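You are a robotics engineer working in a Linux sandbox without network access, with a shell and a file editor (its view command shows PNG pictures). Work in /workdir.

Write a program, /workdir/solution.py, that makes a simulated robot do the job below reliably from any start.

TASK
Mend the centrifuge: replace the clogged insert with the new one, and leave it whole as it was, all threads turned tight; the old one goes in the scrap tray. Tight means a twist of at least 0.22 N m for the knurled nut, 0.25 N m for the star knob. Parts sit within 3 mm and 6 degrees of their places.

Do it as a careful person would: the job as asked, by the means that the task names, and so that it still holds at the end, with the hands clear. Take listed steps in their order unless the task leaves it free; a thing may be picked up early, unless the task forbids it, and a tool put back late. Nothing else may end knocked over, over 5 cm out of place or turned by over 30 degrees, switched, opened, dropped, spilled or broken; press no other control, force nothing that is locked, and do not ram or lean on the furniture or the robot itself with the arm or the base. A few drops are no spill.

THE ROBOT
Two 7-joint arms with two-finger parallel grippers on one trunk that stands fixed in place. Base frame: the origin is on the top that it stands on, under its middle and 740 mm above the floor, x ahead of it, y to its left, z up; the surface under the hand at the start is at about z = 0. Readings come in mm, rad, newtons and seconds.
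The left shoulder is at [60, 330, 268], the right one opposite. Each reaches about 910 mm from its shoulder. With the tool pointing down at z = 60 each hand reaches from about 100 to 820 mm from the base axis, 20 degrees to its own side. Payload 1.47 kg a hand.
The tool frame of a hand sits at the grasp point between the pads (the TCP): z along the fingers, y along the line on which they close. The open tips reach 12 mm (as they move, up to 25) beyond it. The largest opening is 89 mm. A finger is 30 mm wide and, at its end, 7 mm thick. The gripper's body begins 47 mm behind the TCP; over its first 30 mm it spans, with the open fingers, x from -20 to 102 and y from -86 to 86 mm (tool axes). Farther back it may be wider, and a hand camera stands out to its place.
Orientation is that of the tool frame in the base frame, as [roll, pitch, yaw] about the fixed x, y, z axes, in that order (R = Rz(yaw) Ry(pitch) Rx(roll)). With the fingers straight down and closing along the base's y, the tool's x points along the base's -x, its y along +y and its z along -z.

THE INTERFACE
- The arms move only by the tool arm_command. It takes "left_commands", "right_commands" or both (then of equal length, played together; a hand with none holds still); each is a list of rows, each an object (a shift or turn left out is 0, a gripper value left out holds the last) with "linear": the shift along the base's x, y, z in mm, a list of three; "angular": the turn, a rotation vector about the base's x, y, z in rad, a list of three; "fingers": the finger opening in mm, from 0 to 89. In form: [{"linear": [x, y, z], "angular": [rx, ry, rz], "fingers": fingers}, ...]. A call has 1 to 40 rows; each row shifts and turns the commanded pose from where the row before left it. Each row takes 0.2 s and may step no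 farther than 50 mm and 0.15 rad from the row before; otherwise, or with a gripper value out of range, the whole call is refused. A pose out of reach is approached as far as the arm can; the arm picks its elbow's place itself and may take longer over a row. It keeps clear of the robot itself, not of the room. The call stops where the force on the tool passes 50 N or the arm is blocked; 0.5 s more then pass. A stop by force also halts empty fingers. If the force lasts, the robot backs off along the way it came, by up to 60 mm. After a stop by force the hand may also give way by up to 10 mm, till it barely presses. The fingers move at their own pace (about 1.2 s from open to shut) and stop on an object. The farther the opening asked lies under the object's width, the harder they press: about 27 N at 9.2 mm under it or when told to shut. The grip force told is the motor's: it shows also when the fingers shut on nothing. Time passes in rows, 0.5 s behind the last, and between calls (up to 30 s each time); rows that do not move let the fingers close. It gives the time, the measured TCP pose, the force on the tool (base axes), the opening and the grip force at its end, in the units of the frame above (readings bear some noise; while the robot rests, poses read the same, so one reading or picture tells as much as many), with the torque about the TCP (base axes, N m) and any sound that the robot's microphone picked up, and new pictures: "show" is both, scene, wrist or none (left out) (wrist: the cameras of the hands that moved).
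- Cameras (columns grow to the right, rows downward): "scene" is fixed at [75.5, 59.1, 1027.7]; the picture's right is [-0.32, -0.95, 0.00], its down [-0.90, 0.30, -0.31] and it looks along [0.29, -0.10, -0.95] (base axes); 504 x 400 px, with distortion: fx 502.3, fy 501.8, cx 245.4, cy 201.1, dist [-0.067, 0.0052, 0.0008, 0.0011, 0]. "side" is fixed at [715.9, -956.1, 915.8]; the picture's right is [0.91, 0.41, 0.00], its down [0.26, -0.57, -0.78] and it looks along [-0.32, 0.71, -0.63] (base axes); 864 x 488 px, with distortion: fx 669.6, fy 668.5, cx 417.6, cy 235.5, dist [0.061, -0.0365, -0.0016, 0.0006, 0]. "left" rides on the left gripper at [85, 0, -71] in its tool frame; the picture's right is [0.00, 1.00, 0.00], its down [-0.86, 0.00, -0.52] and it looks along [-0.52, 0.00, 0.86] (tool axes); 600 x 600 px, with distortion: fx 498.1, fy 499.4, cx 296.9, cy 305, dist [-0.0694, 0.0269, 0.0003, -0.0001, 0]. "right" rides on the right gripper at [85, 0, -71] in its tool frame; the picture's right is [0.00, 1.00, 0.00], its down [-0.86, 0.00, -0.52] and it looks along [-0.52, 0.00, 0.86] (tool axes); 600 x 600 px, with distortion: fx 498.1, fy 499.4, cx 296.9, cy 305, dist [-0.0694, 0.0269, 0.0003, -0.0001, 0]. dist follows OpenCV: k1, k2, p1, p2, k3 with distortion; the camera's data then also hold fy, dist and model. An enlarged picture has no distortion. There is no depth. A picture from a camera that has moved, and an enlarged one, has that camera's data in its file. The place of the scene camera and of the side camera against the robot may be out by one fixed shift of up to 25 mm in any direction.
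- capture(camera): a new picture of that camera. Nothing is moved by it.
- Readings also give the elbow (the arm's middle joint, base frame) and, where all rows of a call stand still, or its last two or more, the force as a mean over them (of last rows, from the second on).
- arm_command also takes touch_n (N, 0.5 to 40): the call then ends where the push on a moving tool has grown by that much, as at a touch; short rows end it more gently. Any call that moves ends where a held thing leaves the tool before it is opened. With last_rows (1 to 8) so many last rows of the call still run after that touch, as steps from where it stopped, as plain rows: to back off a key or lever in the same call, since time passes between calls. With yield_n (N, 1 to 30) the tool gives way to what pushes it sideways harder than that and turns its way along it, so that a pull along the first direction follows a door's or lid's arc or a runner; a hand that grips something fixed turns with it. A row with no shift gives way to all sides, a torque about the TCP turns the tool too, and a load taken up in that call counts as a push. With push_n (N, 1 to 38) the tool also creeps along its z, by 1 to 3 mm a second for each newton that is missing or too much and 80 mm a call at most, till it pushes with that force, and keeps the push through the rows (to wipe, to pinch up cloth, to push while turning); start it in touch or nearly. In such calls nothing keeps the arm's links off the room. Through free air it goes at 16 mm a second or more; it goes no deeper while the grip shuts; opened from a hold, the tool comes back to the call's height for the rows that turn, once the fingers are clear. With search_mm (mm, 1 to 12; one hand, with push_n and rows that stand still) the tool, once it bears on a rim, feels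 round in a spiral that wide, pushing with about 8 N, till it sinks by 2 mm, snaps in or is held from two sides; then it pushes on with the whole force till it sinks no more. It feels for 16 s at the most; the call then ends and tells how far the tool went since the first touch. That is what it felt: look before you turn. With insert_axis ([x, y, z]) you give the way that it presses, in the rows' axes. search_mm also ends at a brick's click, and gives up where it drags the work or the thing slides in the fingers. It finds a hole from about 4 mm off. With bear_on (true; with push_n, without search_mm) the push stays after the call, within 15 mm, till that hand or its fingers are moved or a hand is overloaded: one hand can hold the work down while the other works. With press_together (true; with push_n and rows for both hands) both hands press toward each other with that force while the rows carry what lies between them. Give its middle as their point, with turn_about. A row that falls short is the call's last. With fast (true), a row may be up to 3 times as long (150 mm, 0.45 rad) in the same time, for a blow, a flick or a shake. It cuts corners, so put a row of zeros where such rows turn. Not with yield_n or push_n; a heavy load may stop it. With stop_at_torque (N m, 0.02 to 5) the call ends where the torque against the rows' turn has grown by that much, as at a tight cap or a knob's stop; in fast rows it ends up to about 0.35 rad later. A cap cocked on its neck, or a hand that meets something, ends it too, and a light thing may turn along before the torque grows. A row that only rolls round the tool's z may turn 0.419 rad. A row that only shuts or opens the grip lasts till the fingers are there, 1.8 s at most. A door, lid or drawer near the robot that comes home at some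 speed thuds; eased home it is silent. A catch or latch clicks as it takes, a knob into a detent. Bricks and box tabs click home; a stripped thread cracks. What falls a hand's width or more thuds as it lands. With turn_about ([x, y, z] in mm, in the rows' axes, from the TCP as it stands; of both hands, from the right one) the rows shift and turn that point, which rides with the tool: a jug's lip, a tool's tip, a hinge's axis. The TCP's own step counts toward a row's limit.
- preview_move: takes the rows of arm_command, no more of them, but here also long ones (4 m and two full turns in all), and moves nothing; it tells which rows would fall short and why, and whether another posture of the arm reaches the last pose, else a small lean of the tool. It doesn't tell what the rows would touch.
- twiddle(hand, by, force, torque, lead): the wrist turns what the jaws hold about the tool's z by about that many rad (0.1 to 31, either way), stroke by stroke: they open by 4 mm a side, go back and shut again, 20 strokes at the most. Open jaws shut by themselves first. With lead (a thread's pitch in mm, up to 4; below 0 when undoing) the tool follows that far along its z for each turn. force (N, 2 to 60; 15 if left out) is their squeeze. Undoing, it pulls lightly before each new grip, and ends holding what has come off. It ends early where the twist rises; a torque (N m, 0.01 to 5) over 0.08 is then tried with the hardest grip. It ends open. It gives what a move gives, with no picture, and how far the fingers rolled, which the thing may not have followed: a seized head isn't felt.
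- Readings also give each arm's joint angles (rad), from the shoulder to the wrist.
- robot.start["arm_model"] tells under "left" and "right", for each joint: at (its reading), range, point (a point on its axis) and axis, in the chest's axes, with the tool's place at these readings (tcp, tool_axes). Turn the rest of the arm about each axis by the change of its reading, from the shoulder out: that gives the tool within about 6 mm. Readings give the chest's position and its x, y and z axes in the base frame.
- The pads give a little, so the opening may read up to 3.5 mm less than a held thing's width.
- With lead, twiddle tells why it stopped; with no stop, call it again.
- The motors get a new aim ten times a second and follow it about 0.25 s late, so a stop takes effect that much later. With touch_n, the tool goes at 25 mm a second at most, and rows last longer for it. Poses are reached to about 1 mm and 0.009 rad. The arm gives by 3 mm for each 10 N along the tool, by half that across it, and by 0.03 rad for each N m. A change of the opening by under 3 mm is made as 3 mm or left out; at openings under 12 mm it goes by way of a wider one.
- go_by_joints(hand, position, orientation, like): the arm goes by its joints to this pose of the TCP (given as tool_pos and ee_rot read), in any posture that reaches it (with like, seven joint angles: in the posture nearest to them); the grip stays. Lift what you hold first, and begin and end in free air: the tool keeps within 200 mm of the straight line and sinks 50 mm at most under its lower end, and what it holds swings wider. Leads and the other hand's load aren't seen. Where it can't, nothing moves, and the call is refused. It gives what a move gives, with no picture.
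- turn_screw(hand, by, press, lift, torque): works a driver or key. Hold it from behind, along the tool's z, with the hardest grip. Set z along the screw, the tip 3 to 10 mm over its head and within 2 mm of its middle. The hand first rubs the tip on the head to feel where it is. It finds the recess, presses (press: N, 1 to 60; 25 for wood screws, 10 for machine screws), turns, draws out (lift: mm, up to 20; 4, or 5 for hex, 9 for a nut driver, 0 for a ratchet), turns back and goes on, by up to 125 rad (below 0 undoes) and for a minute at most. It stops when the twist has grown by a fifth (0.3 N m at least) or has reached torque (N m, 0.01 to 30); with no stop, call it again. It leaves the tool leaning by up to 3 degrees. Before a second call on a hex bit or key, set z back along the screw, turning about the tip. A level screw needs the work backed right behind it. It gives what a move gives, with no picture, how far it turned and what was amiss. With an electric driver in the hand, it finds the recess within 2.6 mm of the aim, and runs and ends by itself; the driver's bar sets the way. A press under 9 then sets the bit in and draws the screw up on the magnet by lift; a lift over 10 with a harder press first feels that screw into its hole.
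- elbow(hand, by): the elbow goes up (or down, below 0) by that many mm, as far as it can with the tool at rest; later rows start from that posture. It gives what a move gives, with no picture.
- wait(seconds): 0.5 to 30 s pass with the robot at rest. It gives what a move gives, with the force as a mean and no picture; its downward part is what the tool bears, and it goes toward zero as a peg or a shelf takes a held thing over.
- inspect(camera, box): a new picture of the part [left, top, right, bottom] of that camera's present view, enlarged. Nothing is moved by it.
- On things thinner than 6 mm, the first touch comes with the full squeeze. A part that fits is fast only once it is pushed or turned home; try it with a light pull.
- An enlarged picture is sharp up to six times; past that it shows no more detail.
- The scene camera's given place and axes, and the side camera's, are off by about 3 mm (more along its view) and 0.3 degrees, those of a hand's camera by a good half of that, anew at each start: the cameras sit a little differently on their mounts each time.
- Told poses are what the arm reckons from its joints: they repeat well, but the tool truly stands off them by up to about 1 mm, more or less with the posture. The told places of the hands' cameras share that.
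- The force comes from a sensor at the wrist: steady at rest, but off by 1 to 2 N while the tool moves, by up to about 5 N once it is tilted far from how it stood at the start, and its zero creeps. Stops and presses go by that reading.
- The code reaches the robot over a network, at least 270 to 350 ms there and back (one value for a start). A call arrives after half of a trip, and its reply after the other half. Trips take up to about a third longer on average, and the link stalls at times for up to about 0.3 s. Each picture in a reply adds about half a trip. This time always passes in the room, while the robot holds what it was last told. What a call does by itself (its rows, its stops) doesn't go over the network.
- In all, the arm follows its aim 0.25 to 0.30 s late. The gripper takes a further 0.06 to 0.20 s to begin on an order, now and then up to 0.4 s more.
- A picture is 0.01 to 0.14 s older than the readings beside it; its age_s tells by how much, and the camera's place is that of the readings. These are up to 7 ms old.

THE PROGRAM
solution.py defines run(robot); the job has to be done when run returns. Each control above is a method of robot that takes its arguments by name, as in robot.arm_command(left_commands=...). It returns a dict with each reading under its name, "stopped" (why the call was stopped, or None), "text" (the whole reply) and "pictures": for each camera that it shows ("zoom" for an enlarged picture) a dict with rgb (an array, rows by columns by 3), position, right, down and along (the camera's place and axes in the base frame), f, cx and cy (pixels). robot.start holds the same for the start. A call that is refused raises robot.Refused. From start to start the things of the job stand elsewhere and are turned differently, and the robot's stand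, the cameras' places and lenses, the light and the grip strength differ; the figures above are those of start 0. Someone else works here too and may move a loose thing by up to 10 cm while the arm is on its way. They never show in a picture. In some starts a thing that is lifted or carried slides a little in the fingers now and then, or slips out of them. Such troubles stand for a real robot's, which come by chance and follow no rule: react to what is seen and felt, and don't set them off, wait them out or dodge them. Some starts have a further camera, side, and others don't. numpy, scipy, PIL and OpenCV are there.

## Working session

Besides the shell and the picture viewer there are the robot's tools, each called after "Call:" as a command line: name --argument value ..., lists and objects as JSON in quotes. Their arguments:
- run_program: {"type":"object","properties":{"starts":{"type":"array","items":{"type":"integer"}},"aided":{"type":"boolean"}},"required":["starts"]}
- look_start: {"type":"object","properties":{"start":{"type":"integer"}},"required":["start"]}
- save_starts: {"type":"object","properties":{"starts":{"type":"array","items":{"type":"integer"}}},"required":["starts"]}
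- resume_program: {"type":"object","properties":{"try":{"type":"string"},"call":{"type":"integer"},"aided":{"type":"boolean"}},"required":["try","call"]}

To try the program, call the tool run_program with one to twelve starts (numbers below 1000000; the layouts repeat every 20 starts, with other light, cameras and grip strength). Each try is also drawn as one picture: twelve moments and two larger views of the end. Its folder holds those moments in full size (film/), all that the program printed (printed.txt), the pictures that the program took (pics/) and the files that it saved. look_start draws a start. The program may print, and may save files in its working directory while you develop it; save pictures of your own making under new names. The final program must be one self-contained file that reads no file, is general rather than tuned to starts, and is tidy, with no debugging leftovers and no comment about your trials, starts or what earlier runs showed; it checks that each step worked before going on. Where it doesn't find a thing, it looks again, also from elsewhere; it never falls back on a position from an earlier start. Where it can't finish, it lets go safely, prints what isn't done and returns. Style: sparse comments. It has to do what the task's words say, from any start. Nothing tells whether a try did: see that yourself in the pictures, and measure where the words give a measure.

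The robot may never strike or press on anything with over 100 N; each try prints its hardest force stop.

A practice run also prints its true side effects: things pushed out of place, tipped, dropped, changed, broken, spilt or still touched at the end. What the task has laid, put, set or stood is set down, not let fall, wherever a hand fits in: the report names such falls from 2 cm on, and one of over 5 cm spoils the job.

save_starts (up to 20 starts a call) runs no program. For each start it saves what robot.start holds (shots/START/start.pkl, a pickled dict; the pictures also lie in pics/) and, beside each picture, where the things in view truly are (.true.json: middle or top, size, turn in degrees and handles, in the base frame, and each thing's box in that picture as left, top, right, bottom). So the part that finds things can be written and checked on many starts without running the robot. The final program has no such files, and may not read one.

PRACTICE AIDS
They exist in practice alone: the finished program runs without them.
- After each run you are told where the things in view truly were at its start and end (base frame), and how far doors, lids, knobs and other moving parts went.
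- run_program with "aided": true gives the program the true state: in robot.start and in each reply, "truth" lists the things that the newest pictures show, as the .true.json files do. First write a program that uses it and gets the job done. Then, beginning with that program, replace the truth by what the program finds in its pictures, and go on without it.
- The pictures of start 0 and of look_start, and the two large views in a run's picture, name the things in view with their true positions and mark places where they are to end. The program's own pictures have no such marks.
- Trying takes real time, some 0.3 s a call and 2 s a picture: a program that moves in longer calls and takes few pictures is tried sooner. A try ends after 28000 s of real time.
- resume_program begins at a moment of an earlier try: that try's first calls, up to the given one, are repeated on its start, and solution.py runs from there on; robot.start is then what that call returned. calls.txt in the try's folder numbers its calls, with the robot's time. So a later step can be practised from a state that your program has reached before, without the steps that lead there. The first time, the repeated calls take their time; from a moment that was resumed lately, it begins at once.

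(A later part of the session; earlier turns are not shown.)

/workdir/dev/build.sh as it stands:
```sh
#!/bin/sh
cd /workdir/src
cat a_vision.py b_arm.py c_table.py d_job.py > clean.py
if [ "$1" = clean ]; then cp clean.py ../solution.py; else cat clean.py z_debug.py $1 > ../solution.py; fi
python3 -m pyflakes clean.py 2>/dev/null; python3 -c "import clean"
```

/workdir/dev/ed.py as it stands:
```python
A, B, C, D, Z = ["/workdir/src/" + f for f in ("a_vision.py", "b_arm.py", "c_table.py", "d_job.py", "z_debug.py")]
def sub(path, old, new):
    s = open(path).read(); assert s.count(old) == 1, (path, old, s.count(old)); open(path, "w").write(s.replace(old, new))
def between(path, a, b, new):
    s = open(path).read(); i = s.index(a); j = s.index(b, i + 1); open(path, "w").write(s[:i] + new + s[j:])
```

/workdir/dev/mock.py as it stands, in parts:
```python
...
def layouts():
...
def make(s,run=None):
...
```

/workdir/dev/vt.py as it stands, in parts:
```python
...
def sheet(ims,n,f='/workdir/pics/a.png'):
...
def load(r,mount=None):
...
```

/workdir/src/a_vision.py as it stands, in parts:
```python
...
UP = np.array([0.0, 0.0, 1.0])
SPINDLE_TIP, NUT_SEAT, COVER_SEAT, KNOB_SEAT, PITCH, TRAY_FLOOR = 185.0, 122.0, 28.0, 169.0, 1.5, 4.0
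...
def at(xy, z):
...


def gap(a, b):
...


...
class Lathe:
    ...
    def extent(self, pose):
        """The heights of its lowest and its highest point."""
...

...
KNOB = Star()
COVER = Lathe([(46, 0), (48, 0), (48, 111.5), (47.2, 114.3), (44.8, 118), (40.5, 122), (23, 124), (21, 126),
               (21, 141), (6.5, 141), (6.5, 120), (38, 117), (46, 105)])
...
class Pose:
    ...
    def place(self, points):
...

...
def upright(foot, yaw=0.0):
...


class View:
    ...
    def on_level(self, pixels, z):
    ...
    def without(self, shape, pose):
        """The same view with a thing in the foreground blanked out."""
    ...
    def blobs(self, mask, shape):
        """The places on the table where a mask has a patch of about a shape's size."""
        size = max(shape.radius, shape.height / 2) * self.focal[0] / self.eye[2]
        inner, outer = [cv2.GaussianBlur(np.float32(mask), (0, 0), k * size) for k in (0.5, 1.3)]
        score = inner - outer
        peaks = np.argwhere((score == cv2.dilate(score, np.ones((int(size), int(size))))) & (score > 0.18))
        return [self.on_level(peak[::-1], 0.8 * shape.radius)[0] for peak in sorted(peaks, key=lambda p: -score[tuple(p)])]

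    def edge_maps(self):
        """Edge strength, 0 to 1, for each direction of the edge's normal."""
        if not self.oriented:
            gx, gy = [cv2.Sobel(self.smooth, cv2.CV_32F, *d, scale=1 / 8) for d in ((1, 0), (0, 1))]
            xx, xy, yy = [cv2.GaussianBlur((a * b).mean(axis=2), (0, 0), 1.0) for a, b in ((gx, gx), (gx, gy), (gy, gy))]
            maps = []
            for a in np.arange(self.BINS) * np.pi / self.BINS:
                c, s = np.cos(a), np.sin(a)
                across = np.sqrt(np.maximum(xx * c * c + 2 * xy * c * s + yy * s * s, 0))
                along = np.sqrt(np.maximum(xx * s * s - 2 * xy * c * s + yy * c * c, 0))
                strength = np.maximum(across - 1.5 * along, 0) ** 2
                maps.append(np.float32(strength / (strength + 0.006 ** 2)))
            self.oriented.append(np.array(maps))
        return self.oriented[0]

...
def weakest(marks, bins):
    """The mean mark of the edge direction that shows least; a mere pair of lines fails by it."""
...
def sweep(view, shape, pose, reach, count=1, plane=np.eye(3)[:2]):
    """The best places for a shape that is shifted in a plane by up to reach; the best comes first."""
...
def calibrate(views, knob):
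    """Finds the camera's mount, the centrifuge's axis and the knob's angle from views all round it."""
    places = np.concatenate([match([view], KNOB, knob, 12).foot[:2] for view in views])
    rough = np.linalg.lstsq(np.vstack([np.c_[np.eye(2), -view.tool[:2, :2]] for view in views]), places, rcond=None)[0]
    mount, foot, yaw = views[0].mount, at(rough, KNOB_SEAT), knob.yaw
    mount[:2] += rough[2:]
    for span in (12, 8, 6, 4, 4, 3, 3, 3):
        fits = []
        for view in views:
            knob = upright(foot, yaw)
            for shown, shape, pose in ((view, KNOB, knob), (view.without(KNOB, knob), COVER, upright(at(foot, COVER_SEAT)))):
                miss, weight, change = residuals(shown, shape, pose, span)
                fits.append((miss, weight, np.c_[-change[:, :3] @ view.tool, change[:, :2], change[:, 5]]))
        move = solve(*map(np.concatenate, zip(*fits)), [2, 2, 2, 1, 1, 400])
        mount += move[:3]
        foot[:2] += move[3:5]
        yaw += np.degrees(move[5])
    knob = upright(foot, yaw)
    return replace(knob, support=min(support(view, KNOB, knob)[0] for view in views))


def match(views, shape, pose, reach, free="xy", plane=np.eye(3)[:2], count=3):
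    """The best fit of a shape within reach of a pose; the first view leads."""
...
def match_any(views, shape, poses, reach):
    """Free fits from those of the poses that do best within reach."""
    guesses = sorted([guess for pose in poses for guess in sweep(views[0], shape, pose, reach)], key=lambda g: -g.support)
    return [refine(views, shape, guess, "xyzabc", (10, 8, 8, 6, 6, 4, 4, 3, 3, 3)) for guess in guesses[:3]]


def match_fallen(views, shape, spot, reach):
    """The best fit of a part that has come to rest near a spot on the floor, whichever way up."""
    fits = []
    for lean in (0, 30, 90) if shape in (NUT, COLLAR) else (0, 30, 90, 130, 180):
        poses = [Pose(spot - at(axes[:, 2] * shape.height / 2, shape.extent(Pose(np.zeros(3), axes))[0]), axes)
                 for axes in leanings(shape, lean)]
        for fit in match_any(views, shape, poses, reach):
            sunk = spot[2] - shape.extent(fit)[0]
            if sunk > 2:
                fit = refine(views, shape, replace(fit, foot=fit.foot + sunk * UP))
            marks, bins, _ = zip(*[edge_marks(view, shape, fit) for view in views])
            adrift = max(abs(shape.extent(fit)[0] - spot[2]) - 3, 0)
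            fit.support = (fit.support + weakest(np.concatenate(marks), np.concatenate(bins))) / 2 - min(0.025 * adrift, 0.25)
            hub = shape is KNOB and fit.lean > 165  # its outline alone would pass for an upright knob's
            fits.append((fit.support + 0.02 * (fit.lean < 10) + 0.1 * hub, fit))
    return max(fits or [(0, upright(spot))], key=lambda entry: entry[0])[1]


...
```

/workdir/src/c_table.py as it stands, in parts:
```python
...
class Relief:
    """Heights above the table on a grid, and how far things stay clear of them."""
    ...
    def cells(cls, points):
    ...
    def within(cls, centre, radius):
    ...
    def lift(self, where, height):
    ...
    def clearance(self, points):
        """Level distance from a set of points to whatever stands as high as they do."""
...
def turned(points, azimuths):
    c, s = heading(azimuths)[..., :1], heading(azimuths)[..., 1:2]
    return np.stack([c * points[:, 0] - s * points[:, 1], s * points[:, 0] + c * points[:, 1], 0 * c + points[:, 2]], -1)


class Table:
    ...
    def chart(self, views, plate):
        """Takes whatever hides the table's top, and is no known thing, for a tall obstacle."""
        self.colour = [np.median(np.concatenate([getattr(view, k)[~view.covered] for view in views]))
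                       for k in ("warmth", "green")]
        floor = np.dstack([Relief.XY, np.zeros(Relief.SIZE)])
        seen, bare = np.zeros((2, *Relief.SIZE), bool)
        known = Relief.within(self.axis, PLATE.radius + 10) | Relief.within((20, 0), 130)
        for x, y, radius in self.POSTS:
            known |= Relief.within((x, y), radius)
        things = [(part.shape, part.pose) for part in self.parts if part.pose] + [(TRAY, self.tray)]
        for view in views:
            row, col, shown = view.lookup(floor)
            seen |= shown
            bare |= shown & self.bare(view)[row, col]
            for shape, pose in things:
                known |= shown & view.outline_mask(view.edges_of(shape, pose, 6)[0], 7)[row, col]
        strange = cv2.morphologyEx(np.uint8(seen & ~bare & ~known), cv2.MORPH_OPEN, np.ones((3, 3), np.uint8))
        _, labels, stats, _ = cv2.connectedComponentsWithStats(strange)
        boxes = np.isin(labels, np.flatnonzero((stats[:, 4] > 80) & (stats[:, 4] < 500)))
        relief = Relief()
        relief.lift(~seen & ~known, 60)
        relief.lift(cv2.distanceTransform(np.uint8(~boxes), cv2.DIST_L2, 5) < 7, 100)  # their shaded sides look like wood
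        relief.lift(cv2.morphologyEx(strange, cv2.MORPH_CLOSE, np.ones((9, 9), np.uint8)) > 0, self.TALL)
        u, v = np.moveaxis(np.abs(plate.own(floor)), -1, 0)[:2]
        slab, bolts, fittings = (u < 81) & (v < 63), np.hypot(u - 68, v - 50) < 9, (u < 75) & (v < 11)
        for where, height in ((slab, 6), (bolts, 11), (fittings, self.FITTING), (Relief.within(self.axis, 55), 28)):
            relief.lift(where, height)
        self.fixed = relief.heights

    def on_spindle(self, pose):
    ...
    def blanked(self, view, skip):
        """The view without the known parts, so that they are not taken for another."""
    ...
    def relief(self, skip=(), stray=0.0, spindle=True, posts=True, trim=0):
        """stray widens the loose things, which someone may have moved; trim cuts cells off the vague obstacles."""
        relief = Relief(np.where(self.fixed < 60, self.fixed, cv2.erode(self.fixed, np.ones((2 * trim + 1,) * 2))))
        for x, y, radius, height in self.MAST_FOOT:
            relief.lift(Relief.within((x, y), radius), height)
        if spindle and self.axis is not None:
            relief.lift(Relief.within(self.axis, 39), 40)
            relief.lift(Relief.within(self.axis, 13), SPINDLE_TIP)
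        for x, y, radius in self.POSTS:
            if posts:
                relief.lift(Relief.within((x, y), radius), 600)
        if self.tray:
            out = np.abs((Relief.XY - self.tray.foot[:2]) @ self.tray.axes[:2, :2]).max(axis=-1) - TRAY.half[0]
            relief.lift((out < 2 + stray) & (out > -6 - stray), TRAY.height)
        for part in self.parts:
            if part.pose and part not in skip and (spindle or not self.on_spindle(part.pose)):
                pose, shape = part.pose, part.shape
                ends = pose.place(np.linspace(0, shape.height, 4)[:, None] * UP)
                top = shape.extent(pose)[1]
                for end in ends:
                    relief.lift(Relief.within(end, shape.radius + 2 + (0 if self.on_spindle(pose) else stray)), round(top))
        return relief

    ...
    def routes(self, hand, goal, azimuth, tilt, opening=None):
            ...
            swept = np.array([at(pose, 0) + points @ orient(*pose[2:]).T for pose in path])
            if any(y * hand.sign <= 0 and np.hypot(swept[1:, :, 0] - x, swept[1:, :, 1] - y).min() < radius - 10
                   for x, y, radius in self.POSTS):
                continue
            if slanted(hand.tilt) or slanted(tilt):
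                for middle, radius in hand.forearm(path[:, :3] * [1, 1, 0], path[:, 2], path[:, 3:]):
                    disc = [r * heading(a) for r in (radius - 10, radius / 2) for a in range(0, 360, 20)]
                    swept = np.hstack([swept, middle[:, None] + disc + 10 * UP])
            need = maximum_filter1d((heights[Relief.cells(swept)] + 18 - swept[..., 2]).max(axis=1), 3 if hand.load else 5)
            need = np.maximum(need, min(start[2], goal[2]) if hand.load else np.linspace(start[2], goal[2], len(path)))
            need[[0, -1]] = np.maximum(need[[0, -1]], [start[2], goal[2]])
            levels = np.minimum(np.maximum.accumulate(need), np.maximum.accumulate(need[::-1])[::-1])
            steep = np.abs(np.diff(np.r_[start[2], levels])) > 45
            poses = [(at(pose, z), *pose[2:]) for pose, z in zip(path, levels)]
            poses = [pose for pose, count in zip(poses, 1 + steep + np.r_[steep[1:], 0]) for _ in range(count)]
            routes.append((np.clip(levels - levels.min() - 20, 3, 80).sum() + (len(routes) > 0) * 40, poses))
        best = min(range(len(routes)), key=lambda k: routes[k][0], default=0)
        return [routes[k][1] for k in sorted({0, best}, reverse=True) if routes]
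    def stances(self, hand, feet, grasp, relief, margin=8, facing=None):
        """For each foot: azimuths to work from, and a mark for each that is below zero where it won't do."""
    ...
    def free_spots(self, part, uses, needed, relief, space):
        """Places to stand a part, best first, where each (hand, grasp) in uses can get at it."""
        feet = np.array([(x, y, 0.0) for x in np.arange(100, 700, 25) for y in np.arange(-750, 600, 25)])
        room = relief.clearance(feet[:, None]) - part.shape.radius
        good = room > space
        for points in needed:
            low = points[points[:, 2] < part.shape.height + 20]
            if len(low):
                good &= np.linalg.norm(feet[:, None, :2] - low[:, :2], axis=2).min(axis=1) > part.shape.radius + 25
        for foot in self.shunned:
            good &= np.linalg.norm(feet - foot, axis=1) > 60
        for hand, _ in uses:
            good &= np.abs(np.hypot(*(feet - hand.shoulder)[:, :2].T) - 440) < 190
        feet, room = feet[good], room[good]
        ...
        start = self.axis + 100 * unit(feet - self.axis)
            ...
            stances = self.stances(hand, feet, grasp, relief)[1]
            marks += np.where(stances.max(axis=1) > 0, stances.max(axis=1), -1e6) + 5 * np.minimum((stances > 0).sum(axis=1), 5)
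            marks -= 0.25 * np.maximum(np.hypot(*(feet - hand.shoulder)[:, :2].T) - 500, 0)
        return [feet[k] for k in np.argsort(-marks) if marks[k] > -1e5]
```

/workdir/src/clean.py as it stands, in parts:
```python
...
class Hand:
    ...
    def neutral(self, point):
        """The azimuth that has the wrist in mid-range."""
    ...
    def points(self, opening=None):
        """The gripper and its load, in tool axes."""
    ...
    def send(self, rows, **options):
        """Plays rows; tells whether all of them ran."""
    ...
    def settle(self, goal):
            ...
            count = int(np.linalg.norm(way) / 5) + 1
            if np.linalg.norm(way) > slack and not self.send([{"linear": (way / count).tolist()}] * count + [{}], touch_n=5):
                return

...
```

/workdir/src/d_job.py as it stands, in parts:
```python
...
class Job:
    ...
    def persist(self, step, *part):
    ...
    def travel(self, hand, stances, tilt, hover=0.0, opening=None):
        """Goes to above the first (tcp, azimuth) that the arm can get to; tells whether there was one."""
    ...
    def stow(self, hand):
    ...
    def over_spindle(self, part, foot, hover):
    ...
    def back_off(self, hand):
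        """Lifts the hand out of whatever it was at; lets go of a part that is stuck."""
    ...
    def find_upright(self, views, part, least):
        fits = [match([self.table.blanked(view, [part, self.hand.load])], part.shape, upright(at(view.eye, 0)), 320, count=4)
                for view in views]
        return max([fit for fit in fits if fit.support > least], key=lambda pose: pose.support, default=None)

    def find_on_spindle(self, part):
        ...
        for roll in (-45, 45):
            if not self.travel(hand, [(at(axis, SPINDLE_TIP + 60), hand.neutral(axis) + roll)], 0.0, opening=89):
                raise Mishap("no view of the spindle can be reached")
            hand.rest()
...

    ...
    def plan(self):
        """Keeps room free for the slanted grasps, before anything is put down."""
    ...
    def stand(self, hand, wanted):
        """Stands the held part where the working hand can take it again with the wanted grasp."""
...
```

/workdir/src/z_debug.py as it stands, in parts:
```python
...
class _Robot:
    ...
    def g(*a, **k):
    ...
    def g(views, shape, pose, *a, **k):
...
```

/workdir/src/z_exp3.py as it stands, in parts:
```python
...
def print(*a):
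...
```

```bash
cd /workdir/dev; cat > /tmp/x.py <<'E'
from ed import *
sub(A,'''        return [self.on_level(peak[::-1], 0.8 * shape.radius)[0] for peak in sorted(peaks, key=lambda p: -score[tuple(p)])]
''','''        peaks = sorted(peaks, key=lambda peak: -score[tuple(peak)])
        return [self.on_level(peak[::-1], 0.8 * shape.radius)[0] for peak in peaks]
''')
sub(A,'''            xx, xy, yy = [cv2.GaussianBlur((a * b).mean(axis=2), (0, 0), 1.0) for a, b in ((gx, gx), (gx, gy), (gy, gy))]
''','''            xx, xy, yy = [cv2.GaussianBlur(square.mean(axis=2), (0, 0), 1.0) for square in (gx * gx, gx * gy, gy * gy)]
''')
sub(A,'''            knob = upright(foot, yaw)
            for shown, shape, pose in ((view, KNOB, knob), (view.without(KNOB, knob), COVER, upright(at(foot, COVER_SEAT)))):
''','''            knob, cover = upright(foot, yaw), upright(at(foot, COVER_SEAT))
            for shown, shape, pose in ((view, KNOB, knob), (view.without(KNOB, knob), COVER, cover)):
''')
sub(A,'''    guesses = sorted([guess for pose in poses for guess in sweep(views[0], shape, pose, reach)], key=lambda g: -g.support)
''','''    guesses = [guess for pose in poses for guess in sweep(views[0], shape, pose, reach)]
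    guesses.sort(key=lambda guess: -guess.support)
''')
sub(A,'''            fit.support = (fit.support + weakest(np.concatenate(marks), np.concatenate(bins))) / 2 - min(0.025 * adrift, 0.25)
''','''            least = weakest(np.concatenate(marks), np.concatenate(bins))
            fit.support = (fit.support + least) / 2 - min(0.025 * adrift, 0.25)
''')
sub(B,'''            if np.linalg.norm(way) > slack and not self.send([{"linear": (way / count).tolist()}] * count + [{}], touch_n=5):
''','''            rows = [{"linear": (way / count).tolist()}] * count + [{}]
            if np.linalg.norm(way) > slack and not self.send(rows, touch_n=5):
''')
sub(C,'''    return np.stack([c * points[:, 0] - s * points[:, 1], s * points[:, 0] + c * points[:, 1], 0 * c + points[:, 2]], -1)
''','''    x, y, z = points.T
    return np.stack([c * x - s * y, s * x + c * y, 0 * c + z], axis=-1)
''')
sub(C,'''  # their shaded sides look like wood''','''  # shaded sides pass for wood''')
sub(C,'''                ends = pose.place(np.linspace(0, shape.height, 4)[:, None] * UP)
                top = shape.extent(pose)[1]
                for end in ends:
                    relief.lift(Relief.within(end, shape.radius + 2 + (0 if self.on_spindle(pose) else stray)), round(top))
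''','''                radius = shape.radius + 2 + (0 if self.on_spindle(pose) else stray)
                for point in pose.place(np.linspace(0, shape.height, 4)[:, None] * UP):
                    relief.lift(Relief.within(point, radius), round(shape.extent(pose)[1]))
''')
sub(C,'''            need = maximum_filter1d((heights[Relief.cells(swept)] + 18 - swept[..., 2]).max(axis=1), 3 if hand.load else 5)
''','''            need = (heights[Relief.cells(swept)] + 18 - swept[..., 2]).max(axis=1)
            need = maximum_filter1d(need, 3 if hand.load else 5)
''')
sub(C,'''            marks += np.where(stances.max(axis=1) > 0, stances.max(axis=1), -1e6) + 5 * np.minimum((stances > 0).sum(axis=1), 5)
''','''            best, choice = stances.max(axis=1), (stances > 0).sum(axis=1)
            marks += np.where(best > 0, best, -1e6) + 5 * np.minimum(choice, 5)
''')
sub(D,'''        fits = [match([self.table.blanked(view, [part, self.hand.load])], part.shape, upright(at(view.eye, 0)), 320, count=4)
                for view in views]
''','''        views = [self.table.blanked(view, [part, self.hand.load]) for view in views]
        fits = [match([view], part.shape, upright(at(view.eye, 0)), 320, count=4) for view in views]
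''')
sub(D,'''            if not self.travel(hand, [(at(axis, SPINDLE_TIP + 60), hand.neutral(axis) + roll)], 0.0, opening=89):
''','''            stance = at(axis, SPINDLE_TIP + 60), hand.neutral(axis) + roll
            if not self.travel(hand, [stance], 0.0, opening=89):
''') if False else None
E
PYTHONPATH=. python3 /tmp/x.py; awk 'length>120 {print FILENAME": "FNR": "$0}' ../src/[a-d]_*.py; sed -n 150,180p ../src/d_job.py
```

```text
../src/d_job.py: 169:             yellow = (view.green - np.median(view.green) > 0.22) & (view.warmth > np.median(view.warmth)) & ~view.covered
../src/d_job.py: 230:         part.pose = upright(at(axis, SPINDLE_TIP - part.shape.mouth))  # the hand keeps clear of it, should it hang there

    def set_axis(self, knob):
        self.table.axis = at(knob.foot, 0)
        for part in self.stack + [self.old]:
            part.pose = upright(at(knob.foot, part.seat), knob.yaw)

    @staticmethod
    def find_knob(view):
        """The knob, where it sits on the outer cover."""
        fits = []
        for cover in sweep(view, COVER, upright(at(view.eye, COVER_SEAT)), 300, 3):
            knob = match([view], KNOB, upright(at(cover.foot, KNOB_SEAT)), 8, count=1)
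            cover = refine([view.without(KNOB, knob)], COVER, cover)
            fits.append(replace(knob, support=min(knob.support, cover.support) * (gap(knob.foot, cover.foot) < 5)))
        return max(fits, key=lambda pose: pose.support)

    def find_tray(self, views):
        fits = []
        for view in views:
            yellow = (view.green - np.median(view.green) > 0.22) & (view.warmth > np.median(view.warmth)) & ~view.covered
            count, _, stats, middles = cv2.connectedComponentsWithStats(np.uint8(yellow))
            if count > 1 and stats[1:, 4].max() > 4000:
                middle = view.on_level(middles[1 + stats[1:, 4].argmax()], 15)[0]
                fit = match([view], TRAY, upright(at(middle, 0)), 45)
                fits.append(replace(fit, support=fit.support * min(1, 0.3 + support(view, TRAY, fit)[1])))
        return max([fit for fit in fits if fit.support > self.PLAIN], key=lambda pose: pose.support, default=None)

    def find_upright(self, views, part, least):
        views = [self.table.blanked(view, [part, self.hand.load]) for view in views]
        fits = [match([view], part.shape, upright(at(view.eye, 0)), 320, count=4) for view in views]
        return max([fit for fit in fits if fit.support > least], key=lambda pose: pose.support, default=None)
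```

```bash
cd /workdir/dev; cat > /tmp/x.py <<'E'
from ed import *
sub(D,'''            yellow = (view.green - np.median(view.green) > 0.22) & (view.warmth > np.median(view.warmth)) & ~view.covered
            count, _, stats, middles = cv2.connectedComponentsWithStats(np.uint8(yellow))
''','''            yellow = (view.green - np.median(view.green) > 0.22) & (view.warmth > np.median(view.warmth))
            count, _, stats, middles = cv2.connectedComponentsWithStats(np.uint8(yellow & ~view.covered))
''')
sub(D,'''  # the hand keeps clear of it, should it hang there''','''  # keeps the hand clear, should it hang there''')
E
PYTHONPATH=. python3 /tmp/x.py; ./build.sh; cat mock.py; cd ../runs; for d in 019* 02[3-7]*; do echo "$(grep -m4 '< find_knob' $d/log.txt | sed 's/.* s//;s/)//' | sort -n | tail -1) $(grep -m1 '< find_tray' $d/log.txt | sed 's/.* s//;s/)//') $(grep -m1 '< find_upright' $d/log.txt | sed 's/.* s//;s/)//') $d"; done > /tmp/s.txt; for k in 1 2 3; do sort -k$k -n /tmp/s.txt | head -3; done
```

```text
import sys; sys.path.insert(0,'/workdir/dev')
from vt import *
import pickle,time
class Mock:
    class Refused(Exception): pass
    def __init__(s,start):
        s.start=start; s.r={k:v for k,v in start.items() if k!='pictures'}; s.trace=[]; s.t=0
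    def arm_command(s,left_commands=None,right_commands=None,**o):
        h=s.job.helper if left_commands else s.job.hand; k=h.side; r=s.r=dict(s.r)
        p=np.array(r[k+'_tool_pos']); R=Rotation.from_euler('xyz',r[k+'_ee_rot'])
        for row in left_commands or right_commands:
            d=np.array(row.get('linear',[0,0,0])); assert np.linalg.norm(d)<=50
            p=p+d; R=Rotation.from_rotvec(row.get('angular',[0,0,0]))*R
            if 'fingers' in row: r[k+'_opening']=row['fingers'] or h.grasp.width; r[k+'_gripper_force']=27
            dt=max(0.2,np.linalg.norm(d)/25 if 'touch_n' in o else 0); s.t+=dt
            if h.load:
                foot=p+R.as_matrix()@h.hold.foot; s.trace.append((s.step,h.load.name,dt,*foot))
        s.t+=1
        r[k+'_tool_pos']=p; r[k+'_ee_rot']=R.as_euler('xyz'); r['stopped']=None
        A=R.as_matrix(); az=np.degrees(np.arctan2(-A[0,1],A[1,1]))
        r[k+'_joint angles']=[0,0,0,0,0,0,h.sign*np.radians(nearest(az-h.neutral(p),0))]
        return r
    def preview_move(s,**k): return {'text':'every row is in reach'}
    def elbow(s,**k): return s.r
class Blind(Job):
    def sight(s,hand,part,reach,free='xy'): return replace(part.pose,foot=part.pose.foot.copy())
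    def sight_load(s,hand): pass
    def unscrew(s,part):
        h=s.hand; lo,hi=s.stroke_ends(part); h.roll(hi-h.azimuth); h.close_on(part,part.pose); h.go(h.position+12*UP)
    def start_thread(s,part): return True
    def screw_down(s,part): pass
    def find_tray(s,v): return s.table.tray
    def overlook(s,xy,height=420):
        look,s.hand.look=s.hand.look,lambda:type('V',(),{'without':lambda *a:None})()
        try: Job.overlook(s,xy,height)
        finally: s.hand.look=look
def layouts():
    out={}
    for run in sorted(glob.glob('/workdir/runs/0[12]?_start*')):
        if os.path.exists(run+'/dump.pkl') and run.split('/')[-1]>='014': out[int(run.split('start')[1])%20]=run
    return out
def make(s,run=None):
    d=pickle.load(open((run or layouts()[s])+'/dump.pkl','rb'))
    r=Mock(pickle.load(open('/workdir/shots/%d/start.pkl'%s,'rb'))); j=r.job=Blind(r); T=j.table; r.step=None
    T.fixed=d['fixed'].astype(float); j.set_axis(upright(d['axis']))
    th={}
    for f in glob.glob('/workdir/shots/%d/pics/*.true.json'%s)+glob.glob('/workdir/shots/%d/*.true.json'%s):
        x=json.load(open(f))
        for t in (x if isinstance(x,list) else x['things']):
            if 'tray' in t['name']: T.tray=upright(at(t.get('centre') or t['top'],0),t['yaw'])
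            elif 'centre' in t: th[t['name']]=t
    j.new.pose=upright(at(th['new insert']['centre'],0))
    return r,j
def play(s):
    r,j=make(s); j.stow(j.helper); j.over_spindle(j.stack[0],j.table.axis,55); j.plan(); spots={}
    for verb,step,part in j.steps:
        r.step=verb
        try: step(part)
        except (Mishap,Failure) as e: print(s,'FAIL',verb,part.name,e); break
        if verb=='take off': spots[part.name]=part.pose.foot
    ex={}
    for verb,name,dt,x,y,z in r.trace:
        if gap((x,y),j.table.axis)>8: ex[verb,name]=ex.get((verb,name),0)+dt*np.clip((z-45)/70,0,1)
    return r,j,ex,spots
if __name__=='__main__':
    from multiprocessing import Pool
    def one(s):
        t=time.process_time(); r,j,ex,spots=play(s)
        return s,ex,r.t,time.process_time()-t,spots,np.array([x[3:] for x in r.trace]),j.table.relief().heights
    res=Pool(2).map(one,sorted(layouts()))
    for key in res[0][1]: print('%-9s %-15s'%key,'%.1f |'%np.mean([x[1].get(key,0) for x in res]),' '.join('%.1f'%x[1].get(key,0) for x in res))
    print('sum %.1f'%np.mean([sum(x[1].values()) for x in res]),'time %.0f cpu %.0f'%(np.mean([x[2] for x in res]),np.mean([x[3] for x in res])),[x[0] for x in res])
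    pickle.dump(res,open('/workdir/dev/mock.pkl','wb'))
0.66 0.97 0.91 024_start8
0.69 0.98 0.92 026_start88
0.69 0.98 0.98 026_start83
0.80 0.85 0.95 025_start19
0.79 0.88 0.96 019_start58
0.86 0.89 0.95 023_start78
0.66 0.97 0.91 024_start8
0.90 0.98 0.91 027_start21
0.69 0.98 0.92 026_start88
```

```bash
cd /workdir/dev; cat > t42.py <<'E'
from mock import *
from multiprocessing import Pool
L=[]
for s in range(20):
    r,j=make(s); L.append((j.table.axis.copy(),j.new.pose.foot-j.table.axis,j.table.tray.foot-j.table.axis))
def one(seed):
    rng=np.random.default_rng(seed); s=seed%20
    r,j=make(s); T=j.table; ax=T.axis
    for _ in range(500):
        new=ax+L[rng.integers(20)][1]+at(rng.normal(0,20,2),0); tray=ax+L[rng.integers(20)][2]+at(rng.normal(0,20,2),0)
        R=Relief(T.fixed*(T.fixed!=60)*(T.fixed!=100))
        for x,y,rad in T.POSTS: R.lift(Relief.within((x,y),rad),600)
        R.lift(Relief.within((50,0),46),125)
        if R.clearance(at(new,1)[None])>32+20 and R.clearance(at(tray,1)[None])>100 and gap(new,tray)>150 and new[0]>150 and tray[0]>150 and new[1]<370 and tray[1]>-500: break
    j.new.pose=upright(new); T.tray=upright(tray,rng.uniform(0,90))
    j.recover=lambda part,trouble:[j.back_off(j.hand),j.helper.load and j.stand(j.helper,part.grasp),j.stow(j.helper)]
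    import io,contextlib
    out=io.StringIO()
    try:
        with contextlib.redirect_stdout(out):
            j.stow(j.helper); j.over_spindle(j.stack[0],T.axis,55); j.plan()
            for verb,step,part in j.steps: j.persist(step,part)
            j.stow(j.hand)
    except (Mishap,Failure) as e: return seed,'FAIL',verb,part.name,str(e),ax.round(),new.round(),tray.round()
    return seed,'ok',out.getvalue().count('\n'),round(r.t)
if __name__=='__main__':
    res=Pool(2).map(one,range(200))
    for x in res:
        if x[1]!='ok' or x[2]: print(*x)
    print(len(res),sum(x[1]=='ok' for x in res))
E
time python3 t42.py
```

```text
200 200
real	6m7.415s
user	12m0.602s
sys	0m7.367s
```

```bash
cd /workdir/dev; ./build.sh clean; grep -c "" ../solution.py; grep -n "DEBUG\|log(\|pickle\|open(" ../solution.py
```

```text
1750
223:        logs = np.log(cv2.GaussianBlur(self.rgb.astype(np.float32), (0, 0), 1.5) + 8)
283:        ratio = np.log((self.smooth + 0.05) / (cv2.remap(earlier.smooth, same, None, cv2.INTER_LINEAR) + 0.05))
```

Call:
run_program --starts '[92,93,94,95,96,97,98,99,100,101,102,103]'

```text
start 92: the program ran to its end; ended at 1073 s after 480 calls; force stops 0; side effects: none; picture: runs/028_start92/film.png
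truly, at the start (base frame, mm): new insert middle [162.0, -13.0, 27.0], turned -5.0 degrees; outer cover middle [270.0, -150.0, 99.0], turned -90.0 degrees; star knob middle [270.0, -150.0, 180.0], turned -90.0 degrees; scrap tray top [201.0, -467.0, 4.0], turned -78.0 degrees; leaflet middle [544.0, -20.0, 133.0], turned -91.0 degrees
truly, at the end (base frame, mm): new insert middle [271.0, -150.0, 67.0], turned -82.0 degrees; outer cover middle [270.0, -150.0, 99.0], turned -90.0 degrees; star knob middle [270.0, -150.0, 180.0], turned 123.0 degrees; clogged insert middle [205.0, -470.0, 31.0], turned 4.0 degrees; scrap tray top [201.0, -467.0, 4.0], turned -78.0 degrees; rotor liner box middle [560.0, -570.0, 35.0], turned -76.0 degrees
The centrifuge is mended.

start 93: the program ran to its end; ended at 1085 s after 467 calls; force stops 0; side effects: none; picture: runs/028_start93/film.png
truly, at the start (base frame, mm): new insert middle [210.0, 218.0, 27.0], turned 162.0 degrees; outer cover middle [270.0, -50.0, 99.0], turned -90.0 degrees; star knob middle [270.0, -50.0, 180.0], turned -90.0 degrees; scrap tray top [288.0, -416.0, 4.0], turned -123.0 degrees; leaflet middle [538.0, 145.0, 133.0], turned -101.0 degrees
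truly, at the end (base frame, mm): new insert middle [270.0, -50.0, 67.0], turned 155.0 degrees; outer cover middle [270.0, -50.0, 99.0], turned -94.0 degrees; star knob middle [270.0, -50.0, 180.0], turned 118.0 degrees; clogged insert middle [289.0, -416.0, 31.0], turned -164.0 degrees; scrap tray top [288.0, -416.0, 4.0], turned -123.0 degrees; rotor liner box middle [560.0, -470.0, 35.0], turned -76.0 degrees
the star knob slipped out of the fingers; looking again
The centrifuge is mended.

start 94: the program ran to its end; ended at 1435 s after 669 calls; force stops 0; side effects: none; picture: runs/028_start94/film.png
truly, at the start (base frame, mm): new insert middle [320.0, 116.0, 27.0], turned 49.0 degrees; outer cover middle [320.0, 0.0, 99.0], turned -90.0 degrees; star knob middle [320.0, 0.0, 180.0], turned -90.0 degrees; scrap tray top [361.0, -240.0, 4.0], turned -86.0 degrees; leaflet middle [524.0, 216.0, 133.0], turned -92.0 degrees; scrap tray middle [361.0, -240.0, 15.0], turned -86.0 degrees
truly, at the end (base frame, mm): new insert middle [320.0, 0.0, 67.0], turned -174.0 degrees; outer cover middle [320.0, 0.0, 99.0], turned -91.0 degrees; star knob middle [320.0, 0.0, 180.0], turned 132.0 degrees; clogged insert middle [364.0, -236.0, 31.0], turned -123.0 degrees; scrap tray top [361.0, -240.0, 4.0], turned -86.0 degrees; rotor liner box middle [610.0, -420.0, 35.0], turned -76.0 degrees
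the star knob slipped out of the fingers; looking again
the new insert is not where it was; looking again
the right arm did not arrive; looking again
the rotor cover slipped out of the fingers; looking again
the knurled nut slipped out of the fingers; looking again
The centrifuge is mended.

start 95: the program ran to its end; ended at 1235 s after 596 calls; force stops 0; side effects: none; picture: runs/028_start95/film.png
truly, at the start (base frame, mm): new insert middle [218.0, 196.0, 27.0], turned -133.0 degrees; outer cover middle [370.0, 0.0, 99.0], turned -90.0 degrees; star knob middle [370.0, 0.0, 180.0], turned -90.0 degrees; scrap tray top [350.0, -363.0, 4.0], turned -99.0 degrees; scrap tray middle [350.0, -363.0, 15.0], turned -99.0 degrees; leaflet middle [610.0, 257.0, 133.0], turned -86.0 degrees
truly, at the end (base frame, mm): new insert middle [369.0, 0.0, 67.0], turned 51.0 degrees; outer cover middle [370.0, 0.0, 99.0], turned -90.0 degrees; star knob middle [370.0, 0.0, 180.0], turned 129.0 degrees; clogged insert middle [349.0, -368.0, 31.0], turned -129.0 degrees; scrap tray top [350.0, -363.0, 4.0], turned -99.0 degrees; rotor liner box middle [660.0, -420.0, 35.0], turned -76.0 degrees
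the new insert is not where it was; looking again
The centrifuge is mended.

start 96: the program ran to its end; ended at 1082 s after 476 calls; force stops 0; side effects: none; picture: runs/028_start96/film.png
truly, at the start (base frame, mm): new insert middle [301.0, 309.0, 27.0], turned -17.0 degrees; outer cover middle [370.0, 150.0, 99.0], turned -90.0 degrees; star knob middle [370.0, 150.0, 180.0], turned -90.0 degrees; scrap tray top [216.0, -196.0, 4.0], turned -72.0 degrees; scrap tray middle [216.0, -196.0, 15.0], turned -72.0 degrees
truly, at the end (base frame, mm): new insert middle [369.0, 150.0, 67.0], turned 61.0 degrees; outer cover middle [370.0, 150.0, 99.0], turned -90.0 degrees; star knob middle [370.0, 150.0, 180.0], turned -100.0 degrees; clogged insert middle [215.0, -197.0, 31.0], turned -76.0 degrees; scrap tray top [216.0, -196.0, 4.0], turned -72.0 degrees
The centrifuge is mended.

start 97: the program ran to its end; ended at 1172 s after 536 calls; force stops 0; side effects: none; picture: runs/028_start97/film.png
truly, at the start (base frame, mm): new insert middle [224.0, 156.0, 27.0], turned 114.0 degrees; outer cover middle [270.0, 0.0, 99.0], turned -90.0 degrees; star knob middle [270.0, 0.0, 180.0], turned -90.0 degrees; scrap tray top [270.0, -310.0, 4.0], turned -115.0 degrees; leaflet middle [532.0, 117.0, 133.0], turned -84.0 degrees
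truly, at the end (base frame, mm): new insert middle [270.0, 0.0, 67.0], turned -152.0 degrees; outer cover middle [270.0, 0.0, 99.0], turned -105.0 degrees; star knob middle [270.0, 0.0, 180.0], turned 78.0 degrees; clogged insert middle [270.0, -306.0, 31.0], turned -141.0 degrees; scrap tray top [270.0, -310.0, 4.0], turned -115.0 degrees; rotor liner box middle [560.0, -420.0, 35.0], turned -76.0 degrees
the knurled nut slipped out of the fingers; looking again
the rotor cover slipped out of the fingers; looking again
the rotor cover slipped out of the fingers; looking again
The centrifuge is mended.

start 98: the program ran to its end; ended at 1896 s after 852 calls; force stops 0; side effects: none; picture: runs/028_start98/film.png
truly, at the start (base frame, mm): new insert middle [185.0, 274.0, 27.0], turned -128.0 degrees; outer cover middle [320.0, 100.0, 99.0], turned -90.0 degrees; star knob middle [320.0, 100.0, 180.0], turned -90.0 degrees; scrap tray top [149.0, -143.0, 4.0], turned -118.0 degrees; leaflet middle [524.0, 282.0, 133.0], turned -89.0 degrees
truly, at the end (base frame, mm): new insert middle [320.0, 100.0, 67.0], turned 49.0 degrees; outer cover middle [320.0, 100.0, 99.0], turned -88.0 degrees; star knob middle [320.0, 100.0, 180.0], turned 81.0 degrees; clogged insert middle [147.0, -143.0, 31.0], turned 66.0 degrees; scrap tray top [149.0, -143.0, 4.0], turned -118.0 degrees
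the rotor cover slipped out of the fingers; looking again
the rotor cover slipped out of the fingers; looking again
there is no way to the rotor cover; looking again
there is no way to the rotor cover; looking again
there is no way to the rotor cover; looking again
the fingers met something at the rotor cover; looking again
there is no way to the rotor cover; looking again
the fingers missed the rotor cover; looking again
The centrifuge is mended.

start 99: the program ran to its end; ended at 1005 s after 512 calls; force stops 0; side effects: none; picture: runs/028_start99/film.png
truly, at the start (base frame, mm): new insert middle [349.0, 321.0, 27.0], turned -124.0 degrees; outer cover middle [320.0, 100.0, 99.0], turned -90.0 degrees; star knob middle [320.0, 100.0, 180.0], turned -90.0 degrees; scrap tray top [146.0, -156.0, 4.0], turned -103.0 degrees; scrap tray middle [146.0, -156.0, 15.0], turned -103.0 degrees; leaflet middle [576.0, 279.0, 133.0], turned -90.0 degrees
truly, at the end (base frame, mm): new insert middle [349.0, 321.0, 27.0], turned -124.0 degrees; rotor cover middle [320.0, 100.0, 80.0], turned -90.0 degrees; thrust collar middle [320.0, 100.0, 141.0], turned -90.0 degrees; outer cover middle [395.0, -415.0, 48.0], turned 152.0 degrees; knurled nut middle [320.0, 100.0, 128.0], turned -90.0 degrees; star knob middle [451.0, -150.0, 11.0], turned -35.0 degrees; scrap tray top [146.0, -156.0, 4.0], turned -103.0 degrees
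the outer cover slipped out of the fingers; looking again
there is no way to the outer cover; looking again
there is no way to the outer cover; looking again
there is no way to the outer cover; looking again
the outer cover is not where it was; looking again
there is no way to the outer cover; looking again
the outer cover is not where it was; looking again
there is no way to the outer cover; looking again
the fingers met something at the outer cover; looking again
there is no way to the outer cover; looking again
the fingers met something at the outer cover; looking again
there is no way to the outer cover; looking again
the outer cover is not where it was; looking again
there is no way to the outer cover; looking again
Stopped: there is no way to the outer cover. Not done: take off the outer cover, take off the thrust collar, take off the knurled nut, take off the rotor cover, take off the separator cone, scrap the clogged insert, fit the new insert, fit the separator cone, fit the rotor cover, fit the knurled nut, fit the thrust collar, fit the outer cover, fit the star knob

start 100: the program ran to its end; ended at 1053 s after 470 calls; force stops 0; side effects: none; picture: runs/028_start100/film.png
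truly, at the start (base frame, mm): new insert middle [356.0, 94.0, 27.0], turned 122.0 degrees; outer cover middle [370.0, -50.0, 99.0], turned -90.0 degrees; star knob middle [370.0, -50.0, 180.0], turned -90.0 degrees; scrap tray top [283.0, -279.0, 4.0], turned -51.0 degrees; scrap tray middle [283.0, -279.0, 15.0], turned -51.0 degrees; leaflet middle [618.0, 104.0, 133.0], turned -73.0 degrees
truly, at the end (base frame, mm): new insert middle [370.0, -50.0, 67.0], turned 124.0 degrees; outer cover middle [370.0, -50.0, 99.0], turned -90.0 degrees; star knob middle [370.0, -50.0, 180.0], turned 120.0 degrees; clogged insert middle [285.0, -279.0, 31.0], turned 61.0 degrees; scrap tray top [283.0, -279.0, 4.0], turned -51.0 degrees; rotor liner box middle [660.0, -470.0, 35.0], turned -76.0 degrees
The centrifuge is mended.

start 101: the program ran to its end; ended at 1049 s after 479 calls; force stops 0; side effects: none; picture: runs/028_start101/film.png
truly, at the start (base frame, mm): new insert middle [206.0, 212.0, 27.0], turned -10.0 degrees; outer cover middle [370.0, 50.0, 99.0], turned -90.0 degrees; star knob middle [370.0, 50.0, 180.0], turned -90.0 degrees; scrap tray top [391.0, -257.0, 4.0], turned -90.0 degrees; leaflet middle [562.0, 333.0, 133.0], turned -81.0 degrees; scrap tray middle [391.0, -257.0, 15.0], turned -90.0 degrees
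truly, at the end (base frame, mm): new insert middle [370.0, 50.0, 67.0], turned -76.0 degrees; outer cover middle [370.0, 50.0, 99.0], turned -90.0 degrees; star knob middle [370.0, 50.0, 180.0], turned 12.0 degrees; clogged insert middle [390.0, -258.0, 31.0], turned -99.0 degrees; scrap tray top [391.0, -257.0, 4.0], turned -90.0 degrees
the new insert is not where it was; looking again
The centrifuge is mended.

start 102: the program ran to its end; ended at 1485 s after 688 calls; force stops 0; side effects: none; picture: runs/028_start102/film.png
truly, at the start (base frame, mm): new insert middle [216.0, 128.0, 27.0], turned -12.0 degrees; outer cover middle [320.0, 100.0, 99.0], turned -90.0 degrees; star knob middle [320.0, 100.0, 180.0], turned -90.0 degrees; scrap tray top [166.0, -114.0, 4.0], turned -94.0 degrees; scrap tray middle [166.0, -114.0, 15.0], turned -94.0 degrees; leaflet middle [529.0, 418.0, 133.0], turned -86.0 degrees
truly, at the end (base frame, mm): new insert middle [320.0, 99.0, 67.0], turned 5.0 degrees; outer cover middle [320.0, 100.0, 99.0], turned 160.0 degrees; star knob middle [320.0, 100.0, 180.0], turned 77.0 degrees; clogged insert middle [165.0, -112.0, 31.0], turned -99.0 degrees; scrap tray top [166.0, -114.0, 4.0], turned -94.0 degrees
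the rotor cover slipped out of the fingers; looking again
the fingers met something at the new insert; looking again
the new insert is not where it was; looking again
the new insert is not where it was; looking again
the outer cover slipped out of the fingers; looking again
the outer cover has swung in the fingers; looking again
the star knob is not where it was; looking again
The centrifuge is mended.

start 103: the program ran to its end; ended at 1165 s after 521 calls; force stops 0; side effects: none; picture: runs/028_start103/film.png
truly, at the start (base frame, mm): new insert middle [325.0, 173.0, 27.0], turned -113.0 degrees; outer cover middle [220.0, 100.0, 99.0], turned -90.0 degrees; star knob middle [220.0, 100.0, 180.0], turned -90.0 degrees; scrap tray top [170.0, -140.0, 4.0], turned -105.0 degrees; leaflet middle [504.0, 252.0, 133.0], turned -93.0 degrees
truly, at the end (base frame, mm): new insert middle [220.0, 100.0, 67.0], turned -33.0 degrees; outer cover middle [220.0, 100.0, 99.0], turned -81.0 degrees; star knob middle [220.0, 100.0, 180.0], turned -28.0 degrees; clogged insert middle [170.0, -140.0, 31.0], turned -84.0 degrees; rotor liner box middle [510.0, -320.0, 35.0], turned -76.0 degrees
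the outer cover slipped out of the fingers; looking again
the new insert is not where it was; looking again
The centrifuge is mended.
```

View /workdir/runs/028_start99/film.png

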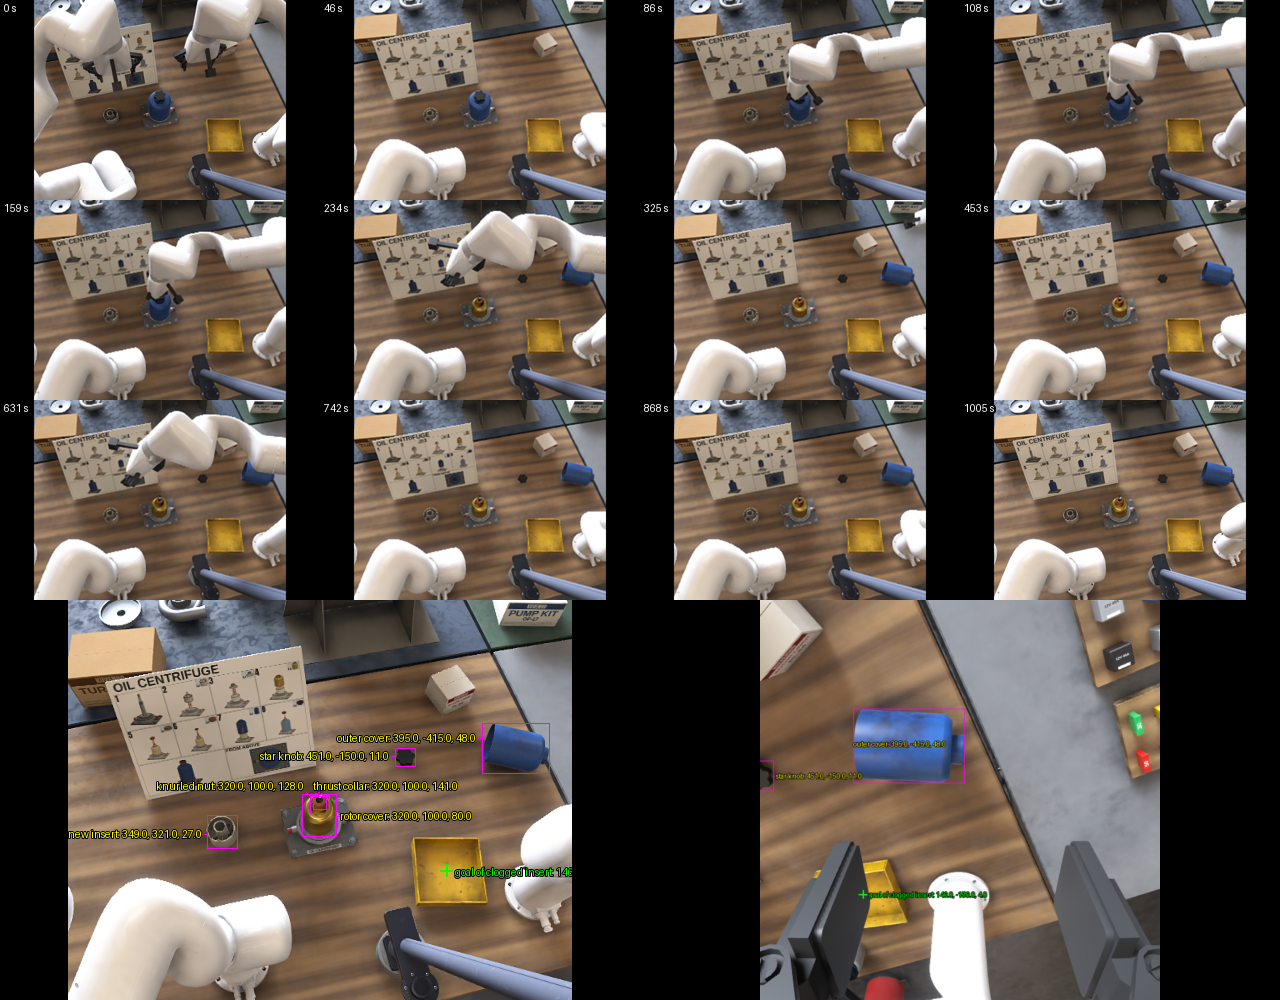

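```bash
cd /workdir; cp solution.py dev/old/solution_028.py; ls runs/028_start99/pics/*.png | wc -l; sed -n 1,3p runs/028_start99/calls.txt | cut -c1-300; grep -n "" runs/028_start99/calls.txt | sed -n 135,175p | cut -c1-160
```

```text
111
1 0.2 s preview_move
2 5.4 s arm_command
3 7.1 s elbow
135:135 288.8 s capture
136:136 290.9 s preview_move
137:137 293.8 s arm_command
138:138 295.2 s elbow
139:139 296.7 s arm_command
140:140 297.1 s capture
141:141 299.1 s preview_move
142:142 302.1 s arm_command
143:143 303.5 s arm_command
144:144 303.9 s capture
145:145 307.6 s preview_move
146:146 309.7 s arm_command
147:147 311.2 s arm_command
148:148 311.5 s capture
149:149 312.1 s preview_move
150:150 314.4 s arm_command
151:151 315.8 s elbow
152:152 317.3 s arm_command
153:153 317.6 s capture
154:154 323.2 s preview_move
155:155 325.4 s arm_command
156:156 326.9 s arm_command
157:157 327.2 s capture
158:158 330.1 s arm_command
159:159 330.5 s preview_move
160:160 332.6 s arm_command
161:161 334.0 s arm_command
162:162 334.4 s capture
163:163 336.2 s preview_move
164:164 341.6 s arm_command
165:165 343.1 s arm_command
166:166 343.4 s capture
167:167 345.4 s preview_move
168:168 348.3 s arm_command
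169:169 349.7 s arm_command
170:170 350.1 s capture
171:171 352.1 s preview_move
172:172 355.2 s arm_command
173:173 356.7 s arm_command
174:174 357.0 s capture
175:175 360.9 s preview_move
```

```bash
cd /workdir/dev; cat > t43.py <<'E'
from mock import *
ims=[]
for s,run in sorted(layouts().items()):
    d=pickle.load(open(run+'/dump.pkl','rb')); h=d['fixed']
    im=cv2.applyColorMap(np.uint8(np.clip(np.sqrt(h)*14,0,255)),cv2.COLORMAP_VIRIDIS)[...,::-1][::-1,::-1].copy()
    cv2.putText(im,str(s),(4,20),0,0.7,(255,0,0),2); ims.append(im)
sheet(ims,4)
E
python3 t43.py
```

```text
(no output)
```

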